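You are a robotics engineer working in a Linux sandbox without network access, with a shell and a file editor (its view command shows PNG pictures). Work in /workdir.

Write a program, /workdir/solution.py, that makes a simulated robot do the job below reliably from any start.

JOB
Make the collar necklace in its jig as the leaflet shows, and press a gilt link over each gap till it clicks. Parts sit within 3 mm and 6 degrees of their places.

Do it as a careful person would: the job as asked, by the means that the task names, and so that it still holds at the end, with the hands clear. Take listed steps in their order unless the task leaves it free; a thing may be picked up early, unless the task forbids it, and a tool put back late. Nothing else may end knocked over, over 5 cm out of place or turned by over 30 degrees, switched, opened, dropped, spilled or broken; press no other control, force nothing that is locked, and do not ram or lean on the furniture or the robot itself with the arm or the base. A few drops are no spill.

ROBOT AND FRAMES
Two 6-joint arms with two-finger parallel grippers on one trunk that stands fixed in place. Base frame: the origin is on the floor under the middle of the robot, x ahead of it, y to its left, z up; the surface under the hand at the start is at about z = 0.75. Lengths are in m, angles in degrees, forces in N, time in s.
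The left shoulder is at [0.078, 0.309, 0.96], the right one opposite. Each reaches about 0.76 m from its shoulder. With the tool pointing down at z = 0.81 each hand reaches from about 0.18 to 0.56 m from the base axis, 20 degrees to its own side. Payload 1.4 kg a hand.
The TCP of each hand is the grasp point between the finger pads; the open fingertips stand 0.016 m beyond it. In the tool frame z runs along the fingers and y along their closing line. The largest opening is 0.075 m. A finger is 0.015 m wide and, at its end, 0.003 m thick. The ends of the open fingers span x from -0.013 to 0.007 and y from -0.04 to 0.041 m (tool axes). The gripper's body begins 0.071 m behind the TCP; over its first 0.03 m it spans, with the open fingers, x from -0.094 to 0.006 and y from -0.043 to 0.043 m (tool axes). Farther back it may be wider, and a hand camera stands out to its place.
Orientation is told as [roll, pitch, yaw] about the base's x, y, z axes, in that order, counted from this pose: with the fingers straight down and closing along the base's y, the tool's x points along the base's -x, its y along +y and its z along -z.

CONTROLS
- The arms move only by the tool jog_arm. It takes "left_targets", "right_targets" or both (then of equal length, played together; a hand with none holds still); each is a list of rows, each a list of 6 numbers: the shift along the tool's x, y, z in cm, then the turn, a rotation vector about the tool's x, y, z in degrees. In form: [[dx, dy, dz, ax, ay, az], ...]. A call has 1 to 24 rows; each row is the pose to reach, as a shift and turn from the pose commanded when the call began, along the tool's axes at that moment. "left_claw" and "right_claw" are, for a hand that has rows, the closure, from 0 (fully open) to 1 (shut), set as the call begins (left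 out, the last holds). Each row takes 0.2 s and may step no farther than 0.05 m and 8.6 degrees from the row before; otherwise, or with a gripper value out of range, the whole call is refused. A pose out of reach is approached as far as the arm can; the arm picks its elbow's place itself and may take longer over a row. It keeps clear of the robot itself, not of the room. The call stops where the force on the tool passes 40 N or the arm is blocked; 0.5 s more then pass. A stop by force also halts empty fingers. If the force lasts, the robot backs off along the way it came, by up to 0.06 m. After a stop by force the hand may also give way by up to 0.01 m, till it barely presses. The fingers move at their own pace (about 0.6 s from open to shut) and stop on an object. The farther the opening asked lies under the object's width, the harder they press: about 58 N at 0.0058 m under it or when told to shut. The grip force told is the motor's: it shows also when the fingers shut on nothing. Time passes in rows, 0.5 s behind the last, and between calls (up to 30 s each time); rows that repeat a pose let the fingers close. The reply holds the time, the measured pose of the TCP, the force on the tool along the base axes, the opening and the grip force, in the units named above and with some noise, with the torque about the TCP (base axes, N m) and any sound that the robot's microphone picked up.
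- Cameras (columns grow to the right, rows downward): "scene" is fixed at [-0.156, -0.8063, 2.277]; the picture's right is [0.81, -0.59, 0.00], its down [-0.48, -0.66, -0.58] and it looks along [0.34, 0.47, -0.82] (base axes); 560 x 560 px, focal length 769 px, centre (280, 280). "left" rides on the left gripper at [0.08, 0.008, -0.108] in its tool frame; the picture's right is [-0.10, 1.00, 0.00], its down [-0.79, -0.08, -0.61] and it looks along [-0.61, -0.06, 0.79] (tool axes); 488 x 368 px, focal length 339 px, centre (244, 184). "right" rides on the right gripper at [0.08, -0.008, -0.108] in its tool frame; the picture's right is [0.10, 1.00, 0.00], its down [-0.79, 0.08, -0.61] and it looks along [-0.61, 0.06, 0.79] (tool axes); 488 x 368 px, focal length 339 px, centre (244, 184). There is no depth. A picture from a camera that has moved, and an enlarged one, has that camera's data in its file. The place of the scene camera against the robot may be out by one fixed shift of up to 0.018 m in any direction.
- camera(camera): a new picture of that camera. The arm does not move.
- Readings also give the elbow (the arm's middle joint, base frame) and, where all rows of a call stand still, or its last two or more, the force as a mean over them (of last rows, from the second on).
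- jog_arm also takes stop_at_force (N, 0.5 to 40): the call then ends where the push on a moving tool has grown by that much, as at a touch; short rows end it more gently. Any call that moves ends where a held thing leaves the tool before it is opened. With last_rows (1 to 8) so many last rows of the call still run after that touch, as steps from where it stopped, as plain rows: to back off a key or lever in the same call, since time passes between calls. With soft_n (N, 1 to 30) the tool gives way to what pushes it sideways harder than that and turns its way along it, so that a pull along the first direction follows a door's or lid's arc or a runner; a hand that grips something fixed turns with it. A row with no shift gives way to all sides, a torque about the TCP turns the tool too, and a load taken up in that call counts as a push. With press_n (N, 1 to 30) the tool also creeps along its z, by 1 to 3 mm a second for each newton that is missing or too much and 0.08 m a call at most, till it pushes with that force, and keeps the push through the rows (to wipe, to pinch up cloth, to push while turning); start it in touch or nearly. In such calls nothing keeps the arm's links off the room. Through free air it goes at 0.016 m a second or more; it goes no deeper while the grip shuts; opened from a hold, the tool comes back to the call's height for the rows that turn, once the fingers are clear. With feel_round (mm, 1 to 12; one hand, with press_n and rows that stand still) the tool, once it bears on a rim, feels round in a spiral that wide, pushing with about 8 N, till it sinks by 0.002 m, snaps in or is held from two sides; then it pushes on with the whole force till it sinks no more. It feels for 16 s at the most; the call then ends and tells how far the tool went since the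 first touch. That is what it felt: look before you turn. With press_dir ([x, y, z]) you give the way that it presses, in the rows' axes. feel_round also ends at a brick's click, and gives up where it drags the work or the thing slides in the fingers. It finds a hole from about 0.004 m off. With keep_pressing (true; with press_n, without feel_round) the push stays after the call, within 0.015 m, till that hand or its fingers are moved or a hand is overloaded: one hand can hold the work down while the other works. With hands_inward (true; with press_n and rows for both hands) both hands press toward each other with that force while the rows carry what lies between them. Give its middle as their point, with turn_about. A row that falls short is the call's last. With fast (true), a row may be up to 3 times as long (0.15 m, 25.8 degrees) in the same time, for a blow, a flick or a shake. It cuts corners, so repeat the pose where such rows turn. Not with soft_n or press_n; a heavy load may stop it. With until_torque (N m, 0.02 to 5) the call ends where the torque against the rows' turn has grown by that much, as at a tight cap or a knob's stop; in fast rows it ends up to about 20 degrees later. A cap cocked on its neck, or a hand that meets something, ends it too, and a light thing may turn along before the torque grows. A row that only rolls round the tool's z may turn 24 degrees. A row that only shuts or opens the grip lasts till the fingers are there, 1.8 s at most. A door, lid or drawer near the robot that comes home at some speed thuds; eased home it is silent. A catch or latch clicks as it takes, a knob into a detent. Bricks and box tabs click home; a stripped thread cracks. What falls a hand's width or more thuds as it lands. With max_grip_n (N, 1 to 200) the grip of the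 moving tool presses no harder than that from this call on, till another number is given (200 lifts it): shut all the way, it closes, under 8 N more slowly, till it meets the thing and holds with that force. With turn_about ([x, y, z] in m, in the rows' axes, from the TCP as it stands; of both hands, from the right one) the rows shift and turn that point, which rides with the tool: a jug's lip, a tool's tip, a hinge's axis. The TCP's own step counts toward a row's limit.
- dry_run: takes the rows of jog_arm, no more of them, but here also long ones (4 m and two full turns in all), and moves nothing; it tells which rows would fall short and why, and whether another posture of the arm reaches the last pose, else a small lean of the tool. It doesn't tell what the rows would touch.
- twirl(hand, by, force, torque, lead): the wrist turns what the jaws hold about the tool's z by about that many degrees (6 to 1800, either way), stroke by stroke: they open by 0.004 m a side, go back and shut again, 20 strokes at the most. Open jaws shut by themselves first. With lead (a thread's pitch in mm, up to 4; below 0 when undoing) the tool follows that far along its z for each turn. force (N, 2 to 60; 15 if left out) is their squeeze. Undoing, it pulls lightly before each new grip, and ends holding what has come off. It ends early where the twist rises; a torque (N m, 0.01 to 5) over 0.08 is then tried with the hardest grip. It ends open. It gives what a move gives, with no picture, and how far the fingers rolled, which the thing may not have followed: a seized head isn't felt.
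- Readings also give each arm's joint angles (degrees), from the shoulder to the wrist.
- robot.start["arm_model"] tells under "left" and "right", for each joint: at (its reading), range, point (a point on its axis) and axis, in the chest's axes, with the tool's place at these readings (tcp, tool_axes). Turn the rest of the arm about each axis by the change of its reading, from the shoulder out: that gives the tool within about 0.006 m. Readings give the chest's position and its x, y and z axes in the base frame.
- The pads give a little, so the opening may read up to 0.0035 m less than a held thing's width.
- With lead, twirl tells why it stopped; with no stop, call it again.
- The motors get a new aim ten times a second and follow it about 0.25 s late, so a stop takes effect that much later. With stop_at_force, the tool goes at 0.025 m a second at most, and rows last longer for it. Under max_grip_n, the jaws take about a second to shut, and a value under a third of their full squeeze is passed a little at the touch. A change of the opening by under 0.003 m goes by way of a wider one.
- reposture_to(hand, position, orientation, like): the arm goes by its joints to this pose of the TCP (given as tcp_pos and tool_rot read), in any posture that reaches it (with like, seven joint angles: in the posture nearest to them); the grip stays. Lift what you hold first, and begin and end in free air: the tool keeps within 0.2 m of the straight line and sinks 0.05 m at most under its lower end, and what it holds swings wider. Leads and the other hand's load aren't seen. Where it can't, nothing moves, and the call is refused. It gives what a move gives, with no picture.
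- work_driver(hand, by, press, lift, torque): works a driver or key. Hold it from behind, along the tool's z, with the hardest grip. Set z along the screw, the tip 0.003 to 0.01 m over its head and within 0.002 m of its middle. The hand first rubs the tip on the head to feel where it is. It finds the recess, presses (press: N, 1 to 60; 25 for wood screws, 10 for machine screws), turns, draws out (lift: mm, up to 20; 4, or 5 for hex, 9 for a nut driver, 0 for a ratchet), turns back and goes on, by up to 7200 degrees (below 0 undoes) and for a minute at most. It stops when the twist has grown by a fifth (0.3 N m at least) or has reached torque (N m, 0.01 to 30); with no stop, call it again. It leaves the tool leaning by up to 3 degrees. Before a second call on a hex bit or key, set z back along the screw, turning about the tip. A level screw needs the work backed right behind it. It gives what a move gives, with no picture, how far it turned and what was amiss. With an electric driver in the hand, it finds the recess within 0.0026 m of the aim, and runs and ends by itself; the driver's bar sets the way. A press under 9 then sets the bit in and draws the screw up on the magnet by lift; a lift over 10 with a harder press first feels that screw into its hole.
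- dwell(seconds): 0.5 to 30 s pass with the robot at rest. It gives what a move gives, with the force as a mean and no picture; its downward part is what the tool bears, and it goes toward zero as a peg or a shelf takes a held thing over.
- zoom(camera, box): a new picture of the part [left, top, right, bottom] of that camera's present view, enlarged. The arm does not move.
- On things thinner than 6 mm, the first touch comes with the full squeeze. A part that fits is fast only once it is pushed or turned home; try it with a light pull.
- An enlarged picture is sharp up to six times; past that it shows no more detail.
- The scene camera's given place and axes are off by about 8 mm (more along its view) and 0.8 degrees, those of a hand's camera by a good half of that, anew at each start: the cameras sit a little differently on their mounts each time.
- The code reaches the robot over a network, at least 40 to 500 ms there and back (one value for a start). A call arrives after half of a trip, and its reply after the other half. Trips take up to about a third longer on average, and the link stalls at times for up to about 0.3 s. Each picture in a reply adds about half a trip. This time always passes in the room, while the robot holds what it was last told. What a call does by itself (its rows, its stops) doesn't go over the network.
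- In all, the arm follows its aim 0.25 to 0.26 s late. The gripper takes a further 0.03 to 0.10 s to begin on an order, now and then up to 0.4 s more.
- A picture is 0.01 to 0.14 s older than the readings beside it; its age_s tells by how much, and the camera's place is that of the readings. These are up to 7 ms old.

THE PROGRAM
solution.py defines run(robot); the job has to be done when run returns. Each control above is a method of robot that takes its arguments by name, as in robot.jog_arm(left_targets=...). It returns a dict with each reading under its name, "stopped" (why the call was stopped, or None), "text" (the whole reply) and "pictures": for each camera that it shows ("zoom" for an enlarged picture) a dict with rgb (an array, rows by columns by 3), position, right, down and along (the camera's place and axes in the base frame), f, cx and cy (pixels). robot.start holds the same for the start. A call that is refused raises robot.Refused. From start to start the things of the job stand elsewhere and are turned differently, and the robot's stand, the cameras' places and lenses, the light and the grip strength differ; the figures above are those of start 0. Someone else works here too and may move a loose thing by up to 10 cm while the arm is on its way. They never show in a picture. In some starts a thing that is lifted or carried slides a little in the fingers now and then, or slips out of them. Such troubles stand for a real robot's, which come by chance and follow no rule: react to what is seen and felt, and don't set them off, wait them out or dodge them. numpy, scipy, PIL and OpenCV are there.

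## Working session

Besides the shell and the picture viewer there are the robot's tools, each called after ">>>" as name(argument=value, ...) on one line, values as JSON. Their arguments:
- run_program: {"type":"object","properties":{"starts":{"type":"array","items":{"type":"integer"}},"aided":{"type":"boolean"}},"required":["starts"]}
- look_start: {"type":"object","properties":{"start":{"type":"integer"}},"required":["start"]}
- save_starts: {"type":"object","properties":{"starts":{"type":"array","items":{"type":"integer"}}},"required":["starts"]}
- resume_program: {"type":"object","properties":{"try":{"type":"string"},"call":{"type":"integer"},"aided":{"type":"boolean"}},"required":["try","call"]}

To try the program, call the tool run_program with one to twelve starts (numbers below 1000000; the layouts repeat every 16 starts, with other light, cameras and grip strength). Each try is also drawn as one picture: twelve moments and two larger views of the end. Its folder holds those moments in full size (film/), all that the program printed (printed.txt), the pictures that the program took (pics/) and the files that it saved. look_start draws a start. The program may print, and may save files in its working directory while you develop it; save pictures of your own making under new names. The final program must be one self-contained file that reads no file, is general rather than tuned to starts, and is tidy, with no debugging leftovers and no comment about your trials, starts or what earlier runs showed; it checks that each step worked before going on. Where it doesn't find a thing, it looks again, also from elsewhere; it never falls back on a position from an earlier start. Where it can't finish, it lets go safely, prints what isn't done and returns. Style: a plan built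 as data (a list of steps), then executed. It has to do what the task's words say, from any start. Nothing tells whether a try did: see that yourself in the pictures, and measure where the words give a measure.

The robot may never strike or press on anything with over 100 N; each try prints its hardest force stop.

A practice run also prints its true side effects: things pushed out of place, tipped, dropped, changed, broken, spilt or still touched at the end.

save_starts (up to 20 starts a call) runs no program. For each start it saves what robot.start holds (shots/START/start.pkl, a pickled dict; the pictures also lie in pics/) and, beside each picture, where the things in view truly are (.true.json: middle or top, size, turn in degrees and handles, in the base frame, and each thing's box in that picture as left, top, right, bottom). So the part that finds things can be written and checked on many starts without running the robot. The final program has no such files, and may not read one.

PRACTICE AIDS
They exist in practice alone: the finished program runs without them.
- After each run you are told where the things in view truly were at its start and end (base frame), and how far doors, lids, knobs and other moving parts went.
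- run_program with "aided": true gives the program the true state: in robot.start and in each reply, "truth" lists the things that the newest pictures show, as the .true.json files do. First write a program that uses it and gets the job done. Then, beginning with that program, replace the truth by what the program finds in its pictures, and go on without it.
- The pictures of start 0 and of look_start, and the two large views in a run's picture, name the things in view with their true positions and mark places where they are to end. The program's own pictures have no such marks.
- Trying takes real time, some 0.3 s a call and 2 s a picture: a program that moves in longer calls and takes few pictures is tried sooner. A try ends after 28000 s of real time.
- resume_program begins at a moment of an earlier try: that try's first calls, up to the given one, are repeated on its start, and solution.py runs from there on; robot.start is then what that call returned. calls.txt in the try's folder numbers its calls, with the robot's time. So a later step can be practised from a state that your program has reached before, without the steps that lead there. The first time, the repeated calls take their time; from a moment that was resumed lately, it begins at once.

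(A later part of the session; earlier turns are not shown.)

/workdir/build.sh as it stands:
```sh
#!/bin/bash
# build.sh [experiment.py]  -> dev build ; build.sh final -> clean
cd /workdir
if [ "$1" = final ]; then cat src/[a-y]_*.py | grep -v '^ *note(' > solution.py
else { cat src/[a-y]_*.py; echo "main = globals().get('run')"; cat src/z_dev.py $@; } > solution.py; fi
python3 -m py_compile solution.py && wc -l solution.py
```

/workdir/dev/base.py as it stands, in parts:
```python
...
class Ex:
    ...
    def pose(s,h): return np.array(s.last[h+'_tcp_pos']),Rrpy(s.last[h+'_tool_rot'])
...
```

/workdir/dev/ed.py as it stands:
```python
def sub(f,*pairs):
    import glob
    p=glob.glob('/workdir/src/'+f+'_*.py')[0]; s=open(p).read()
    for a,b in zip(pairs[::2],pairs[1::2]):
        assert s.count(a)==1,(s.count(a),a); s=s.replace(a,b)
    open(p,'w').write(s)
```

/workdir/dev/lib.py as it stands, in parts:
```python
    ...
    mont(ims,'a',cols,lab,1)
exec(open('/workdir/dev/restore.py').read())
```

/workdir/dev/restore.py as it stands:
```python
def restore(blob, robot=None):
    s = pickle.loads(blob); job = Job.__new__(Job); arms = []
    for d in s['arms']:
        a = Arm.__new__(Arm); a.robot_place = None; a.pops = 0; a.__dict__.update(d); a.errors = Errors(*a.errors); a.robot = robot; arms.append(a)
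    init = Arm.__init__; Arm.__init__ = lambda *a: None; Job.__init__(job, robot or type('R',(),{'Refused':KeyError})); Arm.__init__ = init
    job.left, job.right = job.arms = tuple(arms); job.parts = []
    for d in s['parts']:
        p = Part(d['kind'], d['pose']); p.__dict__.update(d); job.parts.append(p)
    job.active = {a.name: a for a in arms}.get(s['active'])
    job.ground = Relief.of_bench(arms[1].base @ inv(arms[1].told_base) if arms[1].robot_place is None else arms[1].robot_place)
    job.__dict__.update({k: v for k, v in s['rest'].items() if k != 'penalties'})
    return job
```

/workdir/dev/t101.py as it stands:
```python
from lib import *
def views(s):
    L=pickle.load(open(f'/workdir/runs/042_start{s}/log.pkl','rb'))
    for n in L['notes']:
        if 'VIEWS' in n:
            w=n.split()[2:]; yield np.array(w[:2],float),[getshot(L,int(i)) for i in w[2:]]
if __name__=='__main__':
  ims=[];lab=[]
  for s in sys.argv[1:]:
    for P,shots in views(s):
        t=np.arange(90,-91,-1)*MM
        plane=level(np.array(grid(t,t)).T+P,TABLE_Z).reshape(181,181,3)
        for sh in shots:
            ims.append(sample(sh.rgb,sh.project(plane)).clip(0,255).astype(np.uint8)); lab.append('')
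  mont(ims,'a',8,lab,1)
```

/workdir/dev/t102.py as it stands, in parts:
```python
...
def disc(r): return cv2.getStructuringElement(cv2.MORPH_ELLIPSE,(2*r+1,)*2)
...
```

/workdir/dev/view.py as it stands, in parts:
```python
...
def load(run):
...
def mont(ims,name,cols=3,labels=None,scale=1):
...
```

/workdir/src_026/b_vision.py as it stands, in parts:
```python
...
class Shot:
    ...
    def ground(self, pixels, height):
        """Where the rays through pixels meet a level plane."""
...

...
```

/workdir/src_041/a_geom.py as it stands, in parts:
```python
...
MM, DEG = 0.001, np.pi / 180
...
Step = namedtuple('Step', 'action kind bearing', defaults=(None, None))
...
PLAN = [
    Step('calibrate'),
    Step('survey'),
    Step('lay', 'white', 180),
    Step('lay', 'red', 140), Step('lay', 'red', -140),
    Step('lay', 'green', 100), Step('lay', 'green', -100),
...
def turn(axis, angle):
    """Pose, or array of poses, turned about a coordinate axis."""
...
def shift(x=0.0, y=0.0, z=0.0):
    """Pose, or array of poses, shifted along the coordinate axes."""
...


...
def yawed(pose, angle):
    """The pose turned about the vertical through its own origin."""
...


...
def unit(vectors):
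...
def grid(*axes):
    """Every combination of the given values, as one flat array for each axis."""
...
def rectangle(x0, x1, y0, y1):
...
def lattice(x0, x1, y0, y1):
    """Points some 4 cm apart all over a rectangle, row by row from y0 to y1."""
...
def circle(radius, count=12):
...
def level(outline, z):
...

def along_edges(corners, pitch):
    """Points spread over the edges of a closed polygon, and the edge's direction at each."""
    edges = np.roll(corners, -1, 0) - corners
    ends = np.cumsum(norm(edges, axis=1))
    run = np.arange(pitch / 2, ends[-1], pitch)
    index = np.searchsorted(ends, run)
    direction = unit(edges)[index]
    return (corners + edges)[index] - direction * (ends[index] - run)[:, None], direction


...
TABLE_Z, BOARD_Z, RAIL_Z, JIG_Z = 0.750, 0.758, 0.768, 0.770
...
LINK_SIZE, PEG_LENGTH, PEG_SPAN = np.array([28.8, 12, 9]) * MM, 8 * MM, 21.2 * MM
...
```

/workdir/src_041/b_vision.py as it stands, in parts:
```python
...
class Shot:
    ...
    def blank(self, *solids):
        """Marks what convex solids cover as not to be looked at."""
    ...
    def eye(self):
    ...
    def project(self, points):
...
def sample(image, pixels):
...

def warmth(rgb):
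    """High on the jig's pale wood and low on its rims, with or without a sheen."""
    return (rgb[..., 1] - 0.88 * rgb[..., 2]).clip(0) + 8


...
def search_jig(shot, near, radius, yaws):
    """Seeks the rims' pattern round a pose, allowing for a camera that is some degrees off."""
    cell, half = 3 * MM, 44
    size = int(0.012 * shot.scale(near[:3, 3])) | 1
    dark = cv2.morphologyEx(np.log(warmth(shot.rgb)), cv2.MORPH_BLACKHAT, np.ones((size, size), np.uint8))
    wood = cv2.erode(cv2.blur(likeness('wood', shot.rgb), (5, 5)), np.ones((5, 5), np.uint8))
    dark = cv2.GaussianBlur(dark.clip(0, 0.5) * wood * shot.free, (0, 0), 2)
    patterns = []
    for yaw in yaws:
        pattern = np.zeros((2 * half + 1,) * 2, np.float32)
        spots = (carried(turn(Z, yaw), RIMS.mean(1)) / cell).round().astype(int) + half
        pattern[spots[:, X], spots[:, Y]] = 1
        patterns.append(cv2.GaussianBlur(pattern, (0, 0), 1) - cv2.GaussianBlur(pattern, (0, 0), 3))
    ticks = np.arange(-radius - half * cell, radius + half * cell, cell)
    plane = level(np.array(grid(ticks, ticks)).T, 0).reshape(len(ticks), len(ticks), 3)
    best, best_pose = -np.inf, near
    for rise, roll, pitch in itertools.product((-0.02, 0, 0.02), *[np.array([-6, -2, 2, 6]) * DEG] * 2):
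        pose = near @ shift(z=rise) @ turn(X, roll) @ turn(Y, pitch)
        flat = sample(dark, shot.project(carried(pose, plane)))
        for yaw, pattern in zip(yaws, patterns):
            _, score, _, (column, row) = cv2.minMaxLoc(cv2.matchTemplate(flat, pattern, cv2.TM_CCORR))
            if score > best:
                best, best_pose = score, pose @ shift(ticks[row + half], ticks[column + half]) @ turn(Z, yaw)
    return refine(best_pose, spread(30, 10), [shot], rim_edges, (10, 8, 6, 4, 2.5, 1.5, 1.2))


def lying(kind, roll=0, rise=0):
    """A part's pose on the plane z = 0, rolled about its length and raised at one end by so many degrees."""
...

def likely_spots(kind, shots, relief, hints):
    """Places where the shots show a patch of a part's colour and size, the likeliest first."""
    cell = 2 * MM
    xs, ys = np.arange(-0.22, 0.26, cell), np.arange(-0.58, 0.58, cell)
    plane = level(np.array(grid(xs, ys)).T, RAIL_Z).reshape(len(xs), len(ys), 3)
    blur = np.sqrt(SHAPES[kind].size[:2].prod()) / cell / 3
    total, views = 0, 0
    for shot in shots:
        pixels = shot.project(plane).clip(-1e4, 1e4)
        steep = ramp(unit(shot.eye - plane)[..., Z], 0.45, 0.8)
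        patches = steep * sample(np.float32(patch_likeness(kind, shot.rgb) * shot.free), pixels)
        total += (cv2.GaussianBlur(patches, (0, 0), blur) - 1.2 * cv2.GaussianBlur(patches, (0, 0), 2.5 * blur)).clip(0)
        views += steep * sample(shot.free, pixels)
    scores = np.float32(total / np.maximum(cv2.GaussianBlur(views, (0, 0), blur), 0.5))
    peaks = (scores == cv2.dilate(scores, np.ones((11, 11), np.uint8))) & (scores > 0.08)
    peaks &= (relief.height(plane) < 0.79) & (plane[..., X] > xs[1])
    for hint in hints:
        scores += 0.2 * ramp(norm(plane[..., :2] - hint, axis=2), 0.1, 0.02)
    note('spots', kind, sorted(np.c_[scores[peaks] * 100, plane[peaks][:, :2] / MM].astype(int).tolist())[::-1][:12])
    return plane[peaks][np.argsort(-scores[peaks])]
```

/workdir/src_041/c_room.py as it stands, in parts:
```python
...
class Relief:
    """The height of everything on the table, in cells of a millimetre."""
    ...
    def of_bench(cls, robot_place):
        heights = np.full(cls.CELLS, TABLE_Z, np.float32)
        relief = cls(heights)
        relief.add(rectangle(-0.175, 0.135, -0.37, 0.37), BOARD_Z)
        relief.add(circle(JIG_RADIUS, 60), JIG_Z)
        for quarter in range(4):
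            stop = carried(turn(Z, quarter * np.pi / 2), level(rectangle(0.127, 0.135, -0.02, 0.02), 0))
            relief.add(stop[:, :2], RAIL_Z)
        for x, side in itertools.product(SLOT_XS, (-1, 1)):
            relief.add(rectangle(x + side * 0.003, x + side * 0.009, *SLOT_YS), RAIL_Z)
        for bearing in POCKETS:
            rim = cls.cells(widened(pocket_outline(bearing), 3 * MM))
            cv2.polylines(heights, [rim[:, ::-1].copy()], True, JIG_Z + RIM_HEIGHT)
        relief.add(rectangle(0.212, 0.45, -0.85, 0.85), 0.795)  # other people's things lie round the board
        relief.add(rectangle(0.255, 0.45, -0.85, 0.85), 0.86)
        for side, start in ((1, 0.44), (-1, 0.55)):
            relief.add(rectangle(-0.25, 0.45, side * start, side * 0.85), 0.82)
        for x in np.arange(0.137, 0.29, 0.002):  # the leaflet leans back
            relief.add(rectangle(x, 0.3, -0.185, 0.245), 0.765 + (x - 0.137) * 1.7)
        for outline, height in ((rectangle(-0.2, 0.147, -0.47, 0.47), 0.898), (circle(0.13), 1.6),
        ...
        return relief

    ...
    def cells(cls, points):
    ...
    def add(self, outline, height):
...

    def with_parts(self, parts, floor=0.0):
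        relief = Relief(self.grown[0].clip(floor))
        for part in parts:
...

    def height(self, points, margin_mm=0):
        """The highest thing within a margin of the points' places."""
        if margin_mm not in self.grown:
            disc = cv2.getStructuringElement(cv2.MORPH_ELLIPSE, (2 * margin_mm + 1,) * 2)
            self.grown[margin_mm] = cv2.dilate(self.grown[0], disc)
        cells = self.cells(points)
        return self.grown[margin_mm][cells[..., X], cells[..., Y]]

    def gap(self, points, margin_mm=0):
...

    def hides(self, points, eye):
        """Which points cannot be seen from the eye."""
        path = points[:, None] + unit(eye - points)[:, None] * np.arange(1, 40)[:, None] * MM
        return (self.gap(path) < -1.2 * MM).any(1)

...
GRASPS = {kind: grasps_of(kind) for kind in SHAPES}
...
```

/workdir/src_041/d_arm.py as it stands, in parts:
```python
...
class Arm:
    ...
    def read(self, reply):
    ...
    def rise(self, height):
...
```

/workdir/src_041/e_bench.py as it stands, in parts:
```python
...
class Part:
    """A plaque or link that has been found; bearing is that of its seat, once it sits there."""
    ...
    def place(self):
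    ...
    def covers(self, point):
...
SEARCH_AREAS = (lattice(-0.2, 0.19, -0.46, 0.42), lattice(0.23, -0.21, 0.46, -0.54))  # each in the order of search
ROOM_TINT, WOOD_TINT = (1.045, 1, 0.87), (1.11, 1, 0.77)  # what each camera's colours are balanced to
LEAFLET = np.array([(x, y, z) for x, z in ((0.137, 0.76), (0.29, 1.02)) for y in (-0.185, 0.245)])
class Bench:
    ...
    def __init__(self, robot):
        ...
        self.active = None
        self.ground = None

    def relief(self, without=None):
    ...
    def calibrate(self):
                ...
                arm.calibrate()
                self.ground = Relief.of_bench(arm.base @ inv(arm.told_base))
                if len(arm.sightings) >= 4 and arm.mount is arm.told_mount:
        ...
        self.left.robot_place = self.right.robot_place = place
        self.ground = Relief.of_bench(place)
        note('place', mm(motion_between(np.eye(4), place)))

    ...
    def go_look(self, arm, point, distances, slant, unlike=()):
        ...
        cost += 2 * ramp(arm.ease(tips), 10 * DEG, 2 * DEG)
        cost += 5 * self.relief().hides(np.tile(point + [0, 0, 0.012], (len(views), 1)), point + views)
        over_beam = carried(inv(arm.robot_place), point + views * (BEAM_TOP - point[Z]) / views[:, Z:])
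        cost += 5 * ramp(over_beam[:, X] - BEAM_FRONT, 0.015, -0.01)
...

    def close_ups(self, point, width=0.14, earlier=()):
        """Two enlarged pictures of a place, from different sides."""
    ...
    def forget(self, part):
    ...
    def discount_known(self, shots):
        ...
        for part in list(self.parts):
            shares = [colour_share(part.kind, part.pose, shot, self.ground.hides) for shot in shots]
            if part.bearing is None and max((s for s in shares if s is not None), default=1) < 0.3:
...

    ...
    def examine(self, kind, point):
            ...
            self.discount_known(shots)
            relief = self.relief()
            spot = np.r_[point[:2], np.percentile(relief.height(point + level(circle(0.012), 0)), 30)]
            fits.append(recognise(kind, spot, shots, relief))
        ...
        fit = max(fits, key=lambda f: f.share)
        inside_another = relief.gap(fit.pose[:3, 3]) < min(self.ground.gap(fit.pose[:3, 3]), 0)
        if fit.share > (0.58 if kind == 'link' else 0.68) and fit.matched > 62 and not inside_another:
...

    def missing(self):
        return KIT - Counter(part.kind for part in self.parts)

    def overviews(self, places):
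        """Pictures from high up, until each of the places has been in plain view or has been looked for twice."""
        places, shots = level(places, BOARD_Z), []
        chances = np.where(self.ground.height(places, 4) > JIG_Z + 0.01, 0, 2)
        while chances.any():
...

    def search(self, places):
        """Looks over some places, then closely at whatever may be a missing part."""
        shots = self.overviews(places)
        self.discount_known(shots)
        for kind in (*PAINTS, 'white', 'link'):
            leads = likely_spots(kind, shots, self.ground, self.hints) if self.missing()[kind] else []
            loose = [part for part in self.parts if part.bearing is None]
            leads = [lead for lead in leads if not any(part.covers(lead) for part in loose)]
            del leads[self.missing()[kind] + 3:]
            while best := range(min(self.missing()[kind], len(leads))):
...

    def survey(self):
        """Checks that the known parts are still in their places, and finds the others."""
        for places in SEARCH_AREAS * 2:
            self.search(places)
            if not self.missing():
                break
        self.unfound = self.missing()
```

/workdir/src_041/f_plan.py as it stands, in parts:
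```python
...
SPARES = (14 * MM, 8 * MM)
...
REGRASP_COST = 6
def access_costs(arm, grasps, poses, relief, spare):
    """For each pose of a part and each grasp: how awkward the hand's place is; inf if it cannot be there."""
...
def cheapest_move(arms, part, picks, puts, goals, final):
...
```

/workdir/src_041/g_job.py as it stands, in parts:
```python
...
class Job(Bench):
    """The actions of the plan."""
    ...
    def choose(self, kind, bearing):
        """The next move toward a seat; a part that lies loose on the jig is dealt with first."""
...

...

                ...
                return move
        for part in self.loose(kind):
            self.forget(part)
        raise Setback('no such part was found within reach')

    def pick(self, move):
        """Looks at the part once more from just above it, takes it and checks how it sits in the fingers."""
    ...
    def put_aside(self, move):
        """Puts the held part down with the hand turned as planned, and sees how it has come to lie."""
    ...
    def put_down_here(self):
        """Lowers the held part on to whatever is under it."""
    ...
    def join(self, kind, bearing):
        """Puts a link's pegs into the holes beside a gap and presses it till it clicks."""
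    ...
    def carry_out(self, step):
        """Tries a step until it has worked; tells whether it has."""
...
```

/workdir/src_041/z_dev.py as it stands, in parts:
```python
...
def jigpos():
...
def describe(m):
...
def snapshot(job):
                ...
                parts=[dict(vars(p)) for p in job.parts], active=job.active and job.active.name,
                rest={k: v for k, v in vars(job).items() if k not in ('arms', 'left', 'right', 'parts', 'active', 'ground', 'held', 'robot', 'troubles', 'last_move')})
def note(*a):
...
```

```bash
cd /workdir/dev && cat > e100.py <<'E'
from ed import sub
sub('a','''def along_edges(''','''def sheet(xs, ys, z):
    """Level points in rows and columns."""
    return level(np.array(grid(xs, ys)).T, z).reshape(len(xs), len(ys), 3)


def along_edges(''')
sub('b','''    plane = level(np.array(grid(ticks, ticks)).T, 0).reshape(len(ticks), len(ticks), 3)
''','''    plane = sheet(ticks, ticks, 0)
''','''def warmth(rgb):''','''def disc(radius):
    return cv2.getStructuringElement(cv2.MORPH_ELLIPSE, (2 * radius + 1,) * 2)


def without_specks(mask, area):
    _, labels = cv2.connectedComponents(np.uint8(mask))
    return mask & (np.bincount(labels.ravel())[labels] > area)


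def warmth(rgb):''',
'def likely_spots(kind, shots, relief, hints):','def likely_spots(kind, shots, hints):',
'''    xs, ys = np.arange(-0.22, 0.26, cell), np.arange(-0.58, 0.58, cell)
    plane = level(np.array(grid(xs, ys)).T, RAIL_Z).reshape(len(xs), len(ys), 3)
''','''    plane = sheet(np.arange(-0.22, 0.33, cell), np.arange(-0.58, 0.58, cell), RAIL_Z)
''','''    peaks &= (relief.height(plane) < 0.79) & (plane[..., X] > xs[1])
''','''    peaks[:2] = False
''','''    return plane[peaks][np.argsort(-scores[peaks])]
''','''    return plane[peaks][np.argsort(-scores[peaks])]


def bare_table(corners, shots):
    """The points round a part, given by its corners, to which two shots show the table run on without an edge."""
    plane = sheet(*corners.mean(0).round(3)[:2, None] + np.arange(-90, 91) * MM, TABLE_Z)
    outline = cv2.convexHull(((corners - plane[0, 0])[:, [Y, X]] / MM).astype(np.int32, order='C'))
    footprint = cv2.fillConvexPoly(np.zeros(plane.shape[:2], np.uint8), outline, 1)
    votes = 2 * cv2.dilate(footprint, disc(11))
    for shot in shots:
        pixels = shot.project(plane).clip(-1e4, 1e4)
        tone = cv2.GaussianBlur(np.log(sample(shot.rgb, pixels) + 15), (0, 0), 1)
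        grey = tone.mean(2, keepdims=True)
        slope = norm(np.gradient(np.dstack([grey, 2 * (tone - grey)]), axis=(0, 1)), axis=0).max(2)
        rough = without_specks((slope > 0.03) | (sample(shot.free, pixels) < 0.99), 50)
        _, patches = cv2.connectedComponents(cv2.erode(np.uint8(~rough), disc(4)))
        beside = patches[(cv2.dilate(footprint, disc(20)) > 0) & (patches > 0)]
        votes += cv2.dilate(np.uint8(np.isin(patches, np.flatnonzero(np.bincount(beside) > 100))), disc(3))
    return plane[~without_specks(votes < 2, 200)]
''')
sub('c','''        relief.add(rectangle(0.212, 0.45, -0.85, 0.85), 0.795)  # other people's things lie round the board
        relief.add(rectangle(0.255, 0.45, -0.85, 0.85), 0.86)
        for side, start in ((1, 0.44), (-1, 0.55)):
            relief.add(rectangle(-0.25, 0.45, side * start, side * 0.85), 0.82)
''','','''    def with_parts(self''','''    def with_clutter(self):
        """Other people's things are presumed to lie all round the board."""
        relief = Relief(self.grown[0].copy())
        relief.add(rectangle(0.212, 0.45, -0.85, 0.85), 0.795)
        relief.add(rectangle(0.255, 0.45, -0.85, 0.85), 0.86)
        for side, start in ((1, 0.44), (-1, 0.55)):
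            relief.add(rectangle(-0.25, 0.45, side * start, side * 0.85), 0.82)
        return relief

    def with_heights(self, points, heights):
        relief = Relief(self.grown[0].copy())
        relief.grown[0][tuple(self.cells(points).T)] = heights
        return relief

    def with_parts(self''','''            disc = cv2.getStructuringElement(cv2.MORPH_ELLIPSE, (2 * margin_mm + 1,) * 2)
            self.grown[margin_mm] = cv2.dilate(self.grown[0], disc)
''','''            self.grown[margin_mm] = cv2.dilate(self.grown[0], disc(margin_mm))
''','''    def hides(self, points, eye):
        """Which points cannot be seen from the eye."""
        path = points[:, None] + unit(eye - points)[:, None] * np.arange(1, 40)[:, None] * MM
''','''    def hides(self, points, eye, step=MM):
        """Which points are hidden from the eye by something within forty steps of them."""
        path = points[:, None] + unit(eye - points)[:, None] * np.arange(1, 40)[:, None] * step
''')
sub('e','''ROOM_TINT, WOOD''','''OUTSKIRTS = (lattice(0.21, 0.3, -0.46, -0.21), lattice(0.25, -0.15, 0.49, 0.4))  # among other people's things
ROOM_TINT, WOOD''','''        self.ground = None
''','''        self.fixtures = self.ground = None  # the relief of the bench without other people's things, and with them
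''','Relief.of_bench(arm.base @ inv(arm.told_base))','Relief.of_bench(arm.base @ inv(arm.told_base)).with_clutter()',
'''        self.ground = Relief.of_bench(place)
''','''        self.fixtures = Relief.of_bench(place)
        self.ground = self.fixtures.with_clutter()
''','''        cost += 5 * self.relief().hides(np.tile(point + [0, 0, 0.012], (len(views), 1)), point + views)
''','''        known, targets = self.fixtures.with_parts(self.parts), np.tile(point + [0, 0, 0.012], (len(views), 1))
        cost += 5 * (known.hides(targets, point + views) | known.hides(targets, point + views, 5 * MM))
''','shot, self.ground.hides)','shot, self.fixtures.hides)',
'''            relief = self.relief()
            spot =''','''            relief = self.fixtures.with_parts(self.parts)
            spot =''','min(self.ground.gap(fit','min(self.fixtures.gap(fit',
'''    def missing(self):''','''    def look_round(self, part):
        """Finds out where the table round a part is bare, if other things were presumed there."""
        nearby = part.place + level(circle(0.045), 0)
        if (self.ground.height(nearby) > self.fixtures.height(nearby)).any():
            shots = self.close_ups(part.place, 0.25)
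            shots += self.close_ups(part.place, 0.25, shots)
            for shot in shots:
                shot.blank(LEAFLET, *part.solids)
            bare = bare_table(np.vstack(part.solids), shots)
            self.ground = self.ground.with_heights(bare, self.fixtures.height(bare))

    def missing(self):''',
'''    def overviews(self, places):''','''    def overviews(self, places, relief):''','np.where(self.ground.height(places, 4)','np.where(relief.height(places, 4)',
'''    def search(self, places):
        """Looks over some places, then closely at whatever may be a missing part."""
        shots = self.overviews(places)
''','''    def search(self, places, outlying=False):
        """Looks over some places, then closely at whatever may be a missing part."""
        relief = self.fixtures if outlying else self.ground
        shots = self.overviews(places, relief)
''','''likely_spots(kind, shots, self.ground, self.hints) if self.missing()[kind] else []
            loose = [part for part in self.parts if part.bearing is None]
            leads = [lead for lead in leads if not any(part.covers(lead) for part in loose)]
''','''likely_spots(kind, shots, self.hints) if self.missing()[kind] else []
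            loose = [part for part in self.parts if part.bearing is None]
            leads = [lead for lead in leads if relief.height(lead) < 0.79 and not any(p.covers(lead) for p in loose)
                     and (not outlying or norm(places - lead[:2], axis=1).min() < 0.04)]
''','''        for places in SEARCH_AREAS * 2:
            self.search(places)
            if not self.missing():
                break
''','''        for places in SEARCH_AREAS * 2:
            self.search(places)
            if not self.missing():
                break
        for places in OUTSKIRTS:
            if self.missing():
                self.search(places, outlying=True)
''')
sub('g','''        for part in self.loose(kind):
            self.forget(part)
''','''        for part in self.loose(kind):
            self.forget(part)
            self.look_round(part)
''')
sub('z',"'ground', 'held'","'ground', 'fixtures', 'held'")
E
python3 e100.py && python3 - <<'E'
s=open('/workdir/dev/restore.py').read()
s=s.replace("    job.ground = Relief","    job.fixtures = Relief").replace("    job.__dict__.update","    job.ground = job.fixtures.with_clutter()\n    job.__dict__.update")
open('/workdir/dev/restore.py','w').write(s)
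E
cat > t103.py <<'E'
from t101 import *
ims=[];lab=[]
rng=np.random.default_rng(0)
for s in (14036,13027,12018):
    L=pickle.load(open(f'/workdir/runs/042_start{s}/log.pkl','rb'))
    for P,shots in views(s):
        job=restore(L['states'][1][2]); kind='link' if P[1]<0 else 'red'
        out=[]
        for yaw in (-30,20,70,120):
            part=Part(kind,shift(*P,TABLE_Z)@turn(Z,yaw*DEG)@lying(kind,90 if kind=='link' else 0))
            bare=bare_table(np.vstack(part.solids),shots)
            job.ground=job.fixtures.with_clutter().with_heights(bare,job.fixtures.height(bare)); job.parts=[part]
            try: m=job.choose(kind,-160 if kind=='link' else 140); out.append(f'{m.cost:.0f}/{m.skew/DEG:.0f}')
            except Setback: out.append('-')
        print(s,P,out,flush=True)
E
time python3 t103.py
```

```text
Traceback (most recent call last):
  File "/workdir/dev/t103.py", line 13, in <module>
    try: m=job.choose(kind,-160 if kind=='link' else 140); out.append(f'{m.cost:.0f}/{m.skew/DEG:.0f}')
           ~~~~~~~~~~^^^^^^^^^^^^^^^^^^^^^^^^^^^^^^^^^^^^
  File "<string>", line 1594, in choose
  File "<string>", line 1362, in look_round
  File "<string>", line 1317, in close_ups
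  File "<string>", line 1311, in go_look
  File "<string>", line 1047, in travel
  File "<string>", line 1021, in sweep
  File "<string>", line 991, in play
AttributeError: 'NoneType' object has no attribute 'jog_arm'

real	1m43.306s
user	1m28.396s
sys	0m7.928s
```

```bash
cd /workdir/dev && python3 - <<'E'
from ed import sub
sub('f','    if direct.cost < REGRASP_COST:\n','    if direct.cost < REGRASP_COST or np.isinf(picks.min()):\n')
E
cat > t103.py <<'E'
from t101 import *
ims=[];lab=[]
for s in (14036,13027,12018):
    L=pickle.load(open(f'/workdir/runs/042_start{s}/log.pkl','rb'))
    for P,shots in views(s):
        job=restore(L['states'][1][2]); kind='link' if P[1]<0 else 'red'; arm=job.arms[int(P[1]<0)]
        for sh in shots: sh.blank(LEAFLET)
        out=[]
        for yaw in (-30,20,70,120):
            part=Part(kind,shift(*P,TABLE_Z)@turn(Z,yaw*DEG)@lying(kind,90 if kind=='link' else 0))
            bare=bare_table(np.vstack(part.solids),shots)
            g=job.ground.with_heights(bare,job.fixtures.height(bare))
            o=[]
            for r in (g,job.fixtures):
                sk=np.array([0,15,-15,30,-30,45,-45])
                c=np.min([access_costs(arm,GRASPS[kind],np.array([yawed(part.pose,k*DEG) for k in sk]),r,sp).min(1) for sp in SPARES],0)
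                i=np.isfinite(c).argmax(); o.append(f'{c[i]:.0f}@{sk[i]}')
            out.append('|'.join(o))
        t=np.arange(90,-91,-1)*MM; h=g.height(sheet(P[0]+t,P[1]+t,0)); ims.append(np.repeat(((h-.75)*2000).clip(0,255).astype(np.uint8)[...,None],3,2)); lab.append('')
        print(s,P,out,flush=True)
mont(ims,'a',5,lab,1)
E
time python3 t103.py
```

```text
14036 [ 0.25 -0.23] ['inf@0|3@30', 'inf@0|3@0', 'inf@0|3@-45', 'inf@0|3@-30']
14036 [ 0.24 -0.32] ['3@30|3@0', '4@0|3@0', 'inf@0|1@0', 'inf@0|1@-15']
14036 [ 0.23 -0.41] ['2@0|2@0', '4@-15|5@0', '3@0|1@0', '4@15|4@15']
14036 [0.21 0.39] ['0@30|0@0', '0@0|0@0', '3@15|2@0', '2@0|2@0']
14036 [0.13 0.46] ['0@0|0@0', '1@0|0@0', '0@0|0@0', '2@0|0@0']
13027 [ 0.25 -0.23] ['inf@0|inf@0', 'inf@0|inf@0', 'inf@0|inf@0', 'inf@0|inf@0']
13027 [ 0.24 -0.32] ['inf@0|inf@0', 'inf@0|inf@0', 'inf@0|inf@0', 'inf@0|inf@0']
13027 [ 0.23 -0.41] ['6@30|6@30', '5@-15|5@-15', 'inf@0|inf@0', '29@-30|1@-30']
13027 [0.21 0.39] ['1@30|1@15', '1@0|1@0', '3@30|2@0', '12@-15|12@-15']
13027 [0.13 0.46] ['3@0|0@0', '0@15|0@0', '1@0|1@0', '2@0|2@0']
12018 [ 0.25 -0.23] ['inf@0|2@0', 'inf@0|2@0', 'inf@0|3@0', 'inf@0|2@30']
12018 [ 0.24 -0.32] ['5@-15|1@0', '2@0|2@0', '4@-15|0@0', '5@15|0@0']
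12018 [ 0.23 -0.41] ['2@0|2@0', '2@-15|0@0', '3@0|0@0', '3@0|0@0']
12018 [0.21 0.39] ['0@30|0@0', '0@0|0@0', '3@0|0@0', '2@0|0@0']
12018 [0.13 0.46] ['2@0|0@0', '2@0|0@0', '0@0|0@0', '0@0|0@0']
real	0m10.858s
user	0m9.117s
sys	0m0.389s
```

View /workdir/pics/a.png

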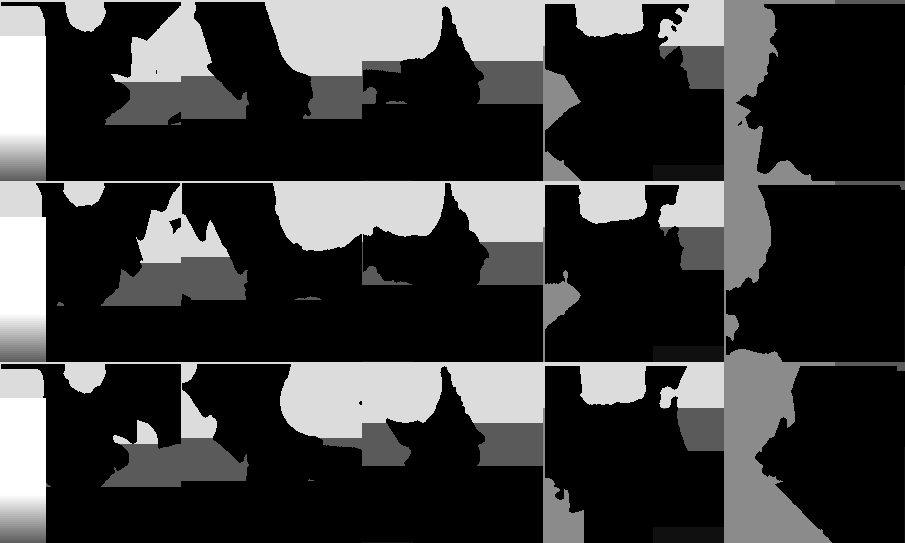

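```bash
cd /workdir/dev && cat > t104.py <<'E'
from t101 import *
s=14036
L=pickle.load(open(f'/workdir/runs/042_start{s}/log.pkl','rb'))
job=restore(L['states'][1][2]); arm=job.right; kind='link'
P,shots=next(views(s))
for sh in shots: sh.blank(LEAFLET)
ideal=Relief(job.fixtures.grown[0].copy()); ideal.add(circle(.018,24)+[.218,-.273],.795)
sk=np.array([0,15,-15,30,-30,45,-45])
for roll in (0,90,180):
  for yaw in (-50,-30,-10):
    part=Part(kind,shift(*P,TABLE_Z)@turn(Z,yaw*DEG)@lying(kind,roll))
    bare=bare_table(np.vstack(part.solids),shots)
    g=job.ground.with_heights(bare,job.fixtures.height(bare))
    print(roll,yaw,*[np.min([access_costs(arm,GRASPS[kind],np.array([yawed(part.pose,k*DEG) for k in sk]),r,sp).min(1) for sp in SPARES],0).round() for r in (g,ideal,job.fixtures)])
print(LINK_SIZE,PEG_LENGTH)
E
python3 t104.py; python3 - <<'E'
import cv2,sys
sys.path.insert(0,'/workdir/dev')
from view import mont
d='/workdir/runs/041_start14036/pics/'
import glob
fs=sorted(glob.glob(d+'19[0-9]_*.png')+glob.glob(d+'20[0-5]_*.png'))
mont([cv2.resize(cv2.imread(f)[...,::-1],(320,240)) for f in fs if 'zoom' in f],'a',3,[f[-12:] for f in fs if 'zoom' in f],1)
E
```

```text
0 -50 [inf inf inf inf inf inf inf] [inf inf inf inf inf inf inf] [inf inf inf inf  2. inf inf]
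0 -30 [inf inf inf inf inf  8. inf] [inf inf inf  6. inf inf inf] [inf inf inf  2. inf  2. inf]
0 -10 [inf inf inf inf inf inf inf] [inf  8. inf inf inf inf inf] [inf  2. inf  4. inf  3.  2.]
90 -50 [inf inf inf inf inf inf inf] [inf inf inf inf inf inf inf] [inf inf inf inf inf inf inf]
90 -30 [inf inf inf inf inf inf inf] [inf inf inf  4. inf inf inf] [inf inf inf  3. inf  3. inf]
90 -10 [inf inf inf inf inf inf inf] [inf inf inf inf inf inf inf] [inf  3. inf  3. inf inf inf]
180 -50 [inf inf inf inf inf inf inf] [inf inf inf inf inf inf inf] [inf inf inf inf inf inf inf]
180 -30 [inf inf inf inf inf inf inf] [inf inf inf inf inf inf inf] [inf inf inf  3. inf  3. inf]
180 -10 [inf inf inf inf inf inf inf] [inf inf inf inf inf inf inf] [inf  3. inf inf inf inf inf]
[0.03 0.01 0.01] 0.008
```

View /workdir/pics/a.png

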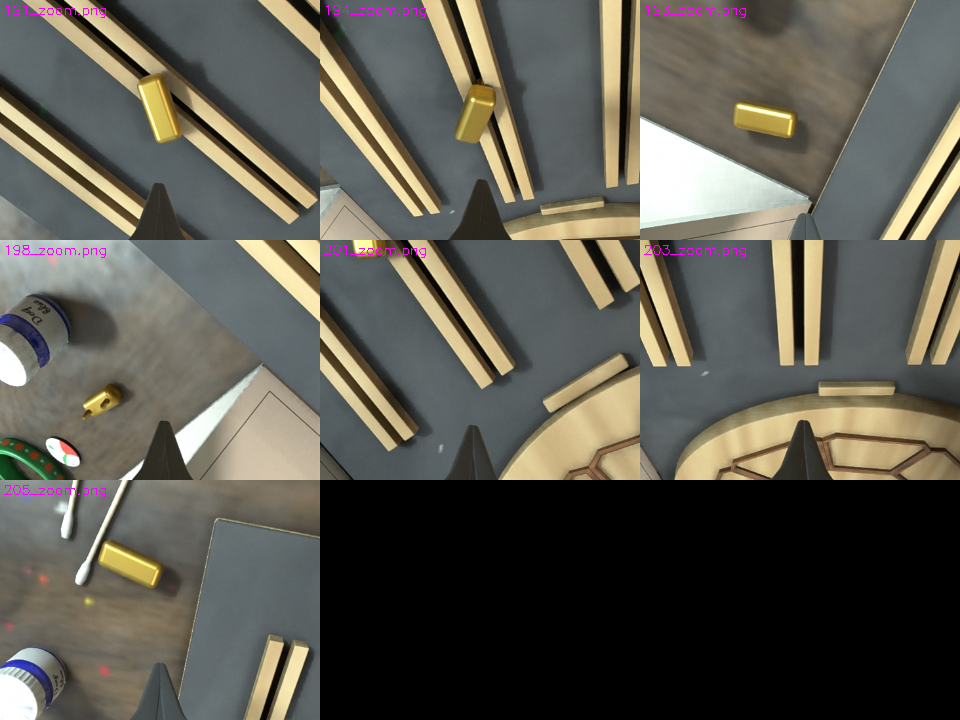

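```bash
cd /workdir/dev && python3 - <<'E'
from ed import sub
sub('g','itertools.product(np.array([0, 15, -15, 30, -30, 45, -45]) * DEG, parts)','itertools.product(SKEWS, parts)',
'TRIES = 8\n','TRIES = 8\nSKEWS = np.array([0, 15, -15, 30, -30, 45, -45, 7, -7, 22, -22, 37, -37]) * DEG\n')
sub('e','''            del leads[self.missing()[kind] + 3:]
''','''            del leads[self.missing()[kind] + 3:]
            note('leads', kind, outlying, *[(l[:2] / MM).round() for l in leads]) if leads else 0
''')
E
cat > x_out2.py <<'E'
def stray(job, kind, P):
    ground = job.ground
    r = Relief(job.fixtures.grown[0].copy())
    for x, y, rad, h in ((.218,-.273,.02,.8),(.30,-.372,.04,.86),(.215,-.465,.03,.76),(.25,.28,.055,.81),(.18,.6,.09,.86),(-.05,.53,.11,.82)): r.add(circle(rad,24)+[x,y],h)
    r.add(rectangle(.17,.21,-.42,-.32),.757); r.add(rectangle(.3,.45,-.8,.8),.86)
    job.ground = r; best = None
    for part in job.loose(kind):
        relief = job.relief(part)
        goals = shift(*P, TABLE_Z) @ turn(Z, np.arange(0, 360, 20) * DEG) @ lying(kind, 90 * (kind == 'link'))
        picks = np.array([[access_costs(a, GRASPS[kind], part.pose[None], relief, sp)[0] + k for a in job.arms] for k, sp in enumerate(SPARES)])
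        puts = np.stack([access_costs(a, GRASPS[kind], goals, relief, SPARES[0]) for a in job.arms], 1)
        m = cheapest_move(job.arms, part, picks, puts, goals, False)
        if best is None or m.cost < best.cost: best = m
    note('STRAY', kind, describe(best))
    if np.isfinite(best.cost):
        job.pick(best); ex = job.examine; job.examine = lambda *a: None
        job.put_aside(best); del job.examine
        job.active.rise(.05)
    job.ground = ground; job.hints = []; job.last_move = None
def main(robot):
    job = Job(robot)
    for s in PLAN[:2]: note(job, s); job.carry_out(s)
    k = int(jigpos()[0] > .43) + 2 * int(jigpos()[1] > -.03)
    for kind, P in (('red', ((.13,.46),(.215,.40))[k % 2]), ('link', ((.24,-.32),(.235,-.41))[k in (1, 2)])):
        with contextlib.suppress(Setback): stray(job, kind, P)
    for s in (Step('survey'), Step('lay','red',140), Step('lay','red',-140)): note(job, s); job.carry_out(s)
    lo = job.loose
    job.loose = lambda kind: [p for p in lo(kind) if p.place[0] > .205]
    if job.loose('link'):
        job.carry_out(Step('fetch','link',0)); print('held', bool(job.held))
        if job.held: job.put_down_here()
    else: print('link not found')
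E
cd .. && ./build.sh dev/x_out2.py
```

```text
2025 solution.py
```

>>> run_program(starts=[14036,12018,10000,16054], aided=false)

```text
start 14036: the program ran to its end; ended at 1161 s after 588 calls; force stops 0; side effects: none; picture: runs/043_start14036/film.png
truly, at the start (base frame, m): centre plaque middle [0.305, -0.32, 0.763], turned -106.0 degrees; painted plaque middle [0.359, 0.278, 0.762], turned 89.0 degrees; painted plaque middle [0.547, 0.09, 0.763], turned 90.0 degrees; painted plaque middle [0.291, 0.08, 0.763], turned -6.0 degrees; painted plaque middle [0.479, 0.09, 0.763], turned 90.0 degrees; painted plaque middle [0.298, 0.166, 0.763], turned 173.0 degrees; painted plaque middle [0.392, 0.178, 0.763], turned -27.0 degrees; painted plaque middle [0.48, 0.276, 0.762], turned -37.0 degrees; gilt link middle [0.634, -0.31, 0.758], turned 34.0 degrees; gilt link middle [0.629, -0.445, 0.758], turned 7.0 degrees; gilt link middle [0.496, -0.502, 0.758], turned 104.0 degrees; gilt link middle [0.311, -0.408, 0.766], turned 170.0 degrees; gilt link middle [0.37, -0.418, 0.766], turned -153.0 degrees; gilt link middle [0.434, -0.499, 0.758], turned -75.0 degrees; gilt link middle [0.305, -0.147, 0.766], turned 2.0 degrees; gilt link middle [0.471, -0.466, 0.766], turned 9.0 degrees
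truly, at the end (base frame, m): centre plaque middle [0.305, -0.32, 0.763], turned -106.0 degrees; painted plaque middle [0.547, 0.09, 0.763], turned 90.0 degrees; painted plaque middle [0.291, 0.08, 0.763], turned -6.0 degrees; painted plaque middle [0.479, 0.09, 0.763], turned 90.0 degrees; painted plaque middle [0.392, 0.178, 0.763], turned -27.0 degrees; painted plaque middle [0.48, 0.276, 0.762], turned -37.0 degrees; painted plaque middle [0.401, -0.05, 0.775], turned 50.0 degrees; gilt link middle [0.634, -0.31, 0.758], turned 34.0 degrees; gilt link middle [0.629, -0.445, 0.758], turned 7.0 degrees; gilt link middle [0.496, -0.502, 0.758], turned 104.0 degrees; gilt link middle [0.43, -0.345, 0.768], turned -70.0 degrees; gilt link middle [0.37, -0.418, 0.766], turned -153.0 degrees; gilt link middle [0.434, -0.499, 0.758], turned -75.0 degrees; gilt link middle [0.471, -0.466, 0.766], turned 9.0 degrees; gilt link middle [0.496, -0.338, 0.768], turned 78.0 degrees; painted t-shirt middle [0.403, 0.439, 0.782], its own corners (two of the hem, then the upper outer ends) [[0.324, 0.435, 0.751], [0.396, 0.443, 0.751], [0.452, 0.341, 0.751], [0.348, 0.516, 0.751]], the middle of its top edge [0.487, 0.417, 0.755], 20% lying open
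fetch link 0: no such part was found within reach
fetch link 0: no such part was found within reach
fetch link 0: no such part was found within reach
fetch link 0: no such part was found within reach
fetch link 0: no such part was found within reach
fetch link 0: no such part was found within reach
fetch link 0: no such part was found within reach
fetch link 0: no such part was found within reach
held False

start 12018: the program ran to its end; ended at 858 s after 423 calls; force stops 0; side effects: none; picture: runs/043_start12018/film.png
truly, at the start (base frame, m): centre plaque middle [0.258, -0.36, 0.763], turned 1.0 degrees; painted plaque middle [0.447, 0.09, 0.763], turned 90.0 degrees; painted plaque middle [0.281, 0.178, 0.763], turned 157.0 degrees; painted plaque middle [0.392, 0.177, 0.763], turned -138.0 degrees; painted plaque middle [0.311, 0.09, 0.763], turned 90.0 degrees; painted plaque middle [0.394, 0.279, 0.762], turned -35.0 degrees; painted plaque middle [0.487, 0.247, 0.763], turned -112.0 degrees; gilt link middle [0.515, -0.355, 0.758], turned -46.0 degrees; gilt link middle [0.46, -0.459, 0.766], turned -75.0 degrees; gilt link middle [0.412, -0.367, 0.766], turned -90.0 degrees; gilt link middle [0.313, -0.499, 0.758], turned 124.0 degrees; gilt link middle [0.392, -0.454, 0.766], turned -162.0 degrees; gilt link middle [0.241, -0.424, 0.766], turned 41.0 degrees; gilt link middle [0.272, -0.273, 0.766], turned 10.0 degrees; gilt link middle [0.352, -0.284, 0.766], turned -110.0 degrees; necklace jig middle [0.361, -0.1, 0.765], turned -90.0 degrees
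truly, at the end (base frame, m): centre plaque middle [0.258, -0.36, 0.763], turned 1.0 degrees; painted plaque middle [0.301, -0.05, 0.775], turned 50.0 degrees; painted plaque middle [0.447, 0.09, 0.763], turned 90.0 degrees; painted plaque middle [0.281, 0.178, 0.763], turned 157.0 degrees; painted plaque middle [0.392, 0.177, 0.763], turned -138.0 degrees; painted plaque middle [0.311, 0.09, 0.763], turned 90.0 degrees; painted plaque middle [0.394, 0.279, 0.762], turned -35.0 degrees; painted plaque middle [0.301, -0.151, 0.775], turned 130.0 degrees; gilt link middle [0.515, -0.355, 0.758], turned -46.0 degrees; gilt link middle [0.46, -0.459, 0.766], turned -75.0 degrees; gilt link middle [0.412, -0.367, 0.766], turned -90.0 degrees; gilt link middle [0.313, -0.499, 0.758], turned 124.0 degrees; gilt link middle [0.392, -0.454, 0.766], turned -162.0 degrees; gilt link middle [0.241, -0.424, 0.766], turned 41.0 degrees; gilt link middle [0.272, -0.273, 0.766], turned 10.0 degrees; gilt link middle [0.352, -0.284, 0.766], turned -110.0 degrees
truly, parts that move: banding wheel turns from 0 (shut) to 360 (open) degrees: -0 at the start, -0 to -0 on the way, -0 at the end
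lay red -140: no such part was found within reach
link not found

start 10000: the program ran to its end; ended at 633 s after 327 calls; force stops 0; side effects: none; picture: runs/043_start10000/film.png
truly, at the start (base frame, m): centre plaque middle [0.335, -0.347, 0.763], turned -108.0 degrees; painted plaque middle [0.397, 0.357, 0.763], turned -82.0 degrees; painted plaque middle [0.566, 0.23, 0.763], turned -95.0 degrees; painted plaque middle [0.296, 0.336, 0.763], turned -46.0 degrees; painted plaque middle [0.471, 0.211, 0.763], turned -101.0 degrees; painted plaque middle [0.411, 0.19, 0.763], turned 90.0 degrees; painted plaque middle [0.498, 0.335, 0.763], turned 36.0 degrees; painted plaque middle [0.327, 0.197, 0.763], turned -94.0 degrees; painted plaque middle [0.59, 0.367, 0.763], turned 97.0 degrees; gilt link middle [0.571, -0.235, 0.767], turned -19.0 degrees; gilt link middle [0.627, -0.252, 0.758], turned -97.0 degrees; gilt link middle [0.461, -0.227, 0.766], turned -61.0 degrees; gilt link middle [0.305, -0.165, 0.766], turned -122.0 degrees; gilt link middle [0.48, -0.299, 0.768], turned -173.0 degrees; gilt link middle [0.335, -0.233, 0.766], turned 169.0 degrees; gilt link middle [0.5, -0.399, 0.758], turned -147.0 degrees
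truly, at the end (base frame, m): centre plaque middle [0.335, -0.347, 0.763], turned -108.0 degrees; painted plaque middle [0.402, -0.051, 0.775], turned 130.0 degrees; painted plaque middle [0.566, 0.23, 0.763], turned -95.0 degrees; painted plaque middle [0.471, 0.211, 0.763], turned -101.0 degrees; painted plaque middle [0.411, 0.19, 0.763], turned 90.0 degrees; painted plaque middle [0.498, 0.335, 0.763], turned 36.0 degrees; painted plaque middle [0.402, 0.051, 0.775], turned 50.0 degrees; gilt link middle [0.571, -0.235, 0.767], turned -19.0 degrees; gilt link middle [0.627, -0.252, 0.758], turned -97.0 degrees; gilt link middle [0.626, -0.283, 0.758], turned -156.0 degrees; gilt link middle [0.461, -0.227, 0.766], turned -61.0 degrees; gilt link middle [0.305, -0.165, 0.766], turned -122.0 degrees; gilt link middle [0.48, -0.299, 0.768], turned -173.0 degrees; gilt link middle [0.335, -0.233, 0.766], turned 169.0 degrees; gilt link middle [0.5, -0.399, 0.758], turned -147.0 degrees; gilt link middle [0.399, -0.279, 0.766], turned -153.0 degrees
lay red -140: no such part was found within reach
link not found

start 16054: the program ran to its end; ended at 932 s after 512 calls; force stops 0; side effects: plaque is still touched; picture: runs/043_start16054/film.png
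truly, at the start (base frame, m): centre plaque middle [0.258, -0.284, 0.763], turned 147.0 degrees; painted plaque middle [0.351, 0.352, 0.763], turned 75.0 degrees; painted plaque middle [0.534, 0.283, 0.763], turned -96.0 degrees; painted plaque middle [0.448, 0.383, 0.76], turned 161.0 degrees; painted plaque middle [0.429, 0.19, 0.763], turned 90.0 degrees; painted plaque middle [0.446, 0.305, 0.763], turned -66.0 degrees; painted plaque middle [0.367, 0.274, 0.763], turned -30.0 degrees; painted plaque middle [0.264, 0.377, 0.761], turned 173.0 degrees; painted plaque middle [0.531, 0.361, 0.763], turned 96.0 degrees; gilt link middle [0.501, -0.18, 0.768], turned -70.0 degrees; gilt link middle [0.495, -0.293, 0.768], turned 75.0 degrees; gilt link middle [0.581, -0.299, 0.758], turned -31.0 degrees; gilt link middle [0.307, -0.209, 0.766], turned 143.0 degrees; gilt link middle [0.427, -0.34, 0.766], turned -107.0 degrees; gilt link middle [0.388, -0.357, 0.766], turned 91.0 degrees; gilt link middle [0.333, -0.35, 0.766], turned -114.0 degrees
truly, at the end (base frame, m): centre plaque middle [0.258, -0.284, 0.763], turned 147.0 degrees; painted plaque middle [0.545, 0.46, 0.755], turned 40.0 degrees; painted plaque middle [0.534, 0.283, 0.763], turned -96.0 degrees; painted plaque middle [0.448, 0.383, 0.76], turned 161.0 degrees; painted plaque middle [0.429, 0.19, 0.763], turned 90.0 degrees; painted plaque middle [0.446, 0.305, 0.763], turned -66.0 degrees; painted plaque middle [0.367, 0.274, 0.763], turned -30.0 degrees; painted plaque middle [0.264, 0.377, 0.761], turned 173.0 degrees; painted plaque middle [0.351, 0.05, 0.775], turned 50.0 degrees; gilt link middle [0.501, -0.18, 0.768], turned -70.0 degrees; gilt link middle [0.495, -0.294, 0.768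], turned 75.0 degrees; gilt link middle [0.581, -0.299, 0.758], turned -31.0 degrees; gilt link middle [0.427, -0.34, 0.766], turned -107.0 degrees; gilt link middle [0.247, 0.019, 0.766], turned 153.0 degrees; gilt link middle [0.431, -0.284, 0.768], turned 179.0 degrees; banding wheel base middle [0.58, 0.56, 0.768], turned -90.0 degrees
lay red -140: no such part was found within reach
lay red -140: something keeps the fingers from the part
lay red -140: something keeps the fingers from the part
lay red -140: something keeps the fingers from the part
lay red -140: something keeps the fingers from the part
lay red -140: something keeps the fingers from the part
lay red -140: something keeps the fingers from the part
lay red -140: something keeps the fingers from the part
link not found
```

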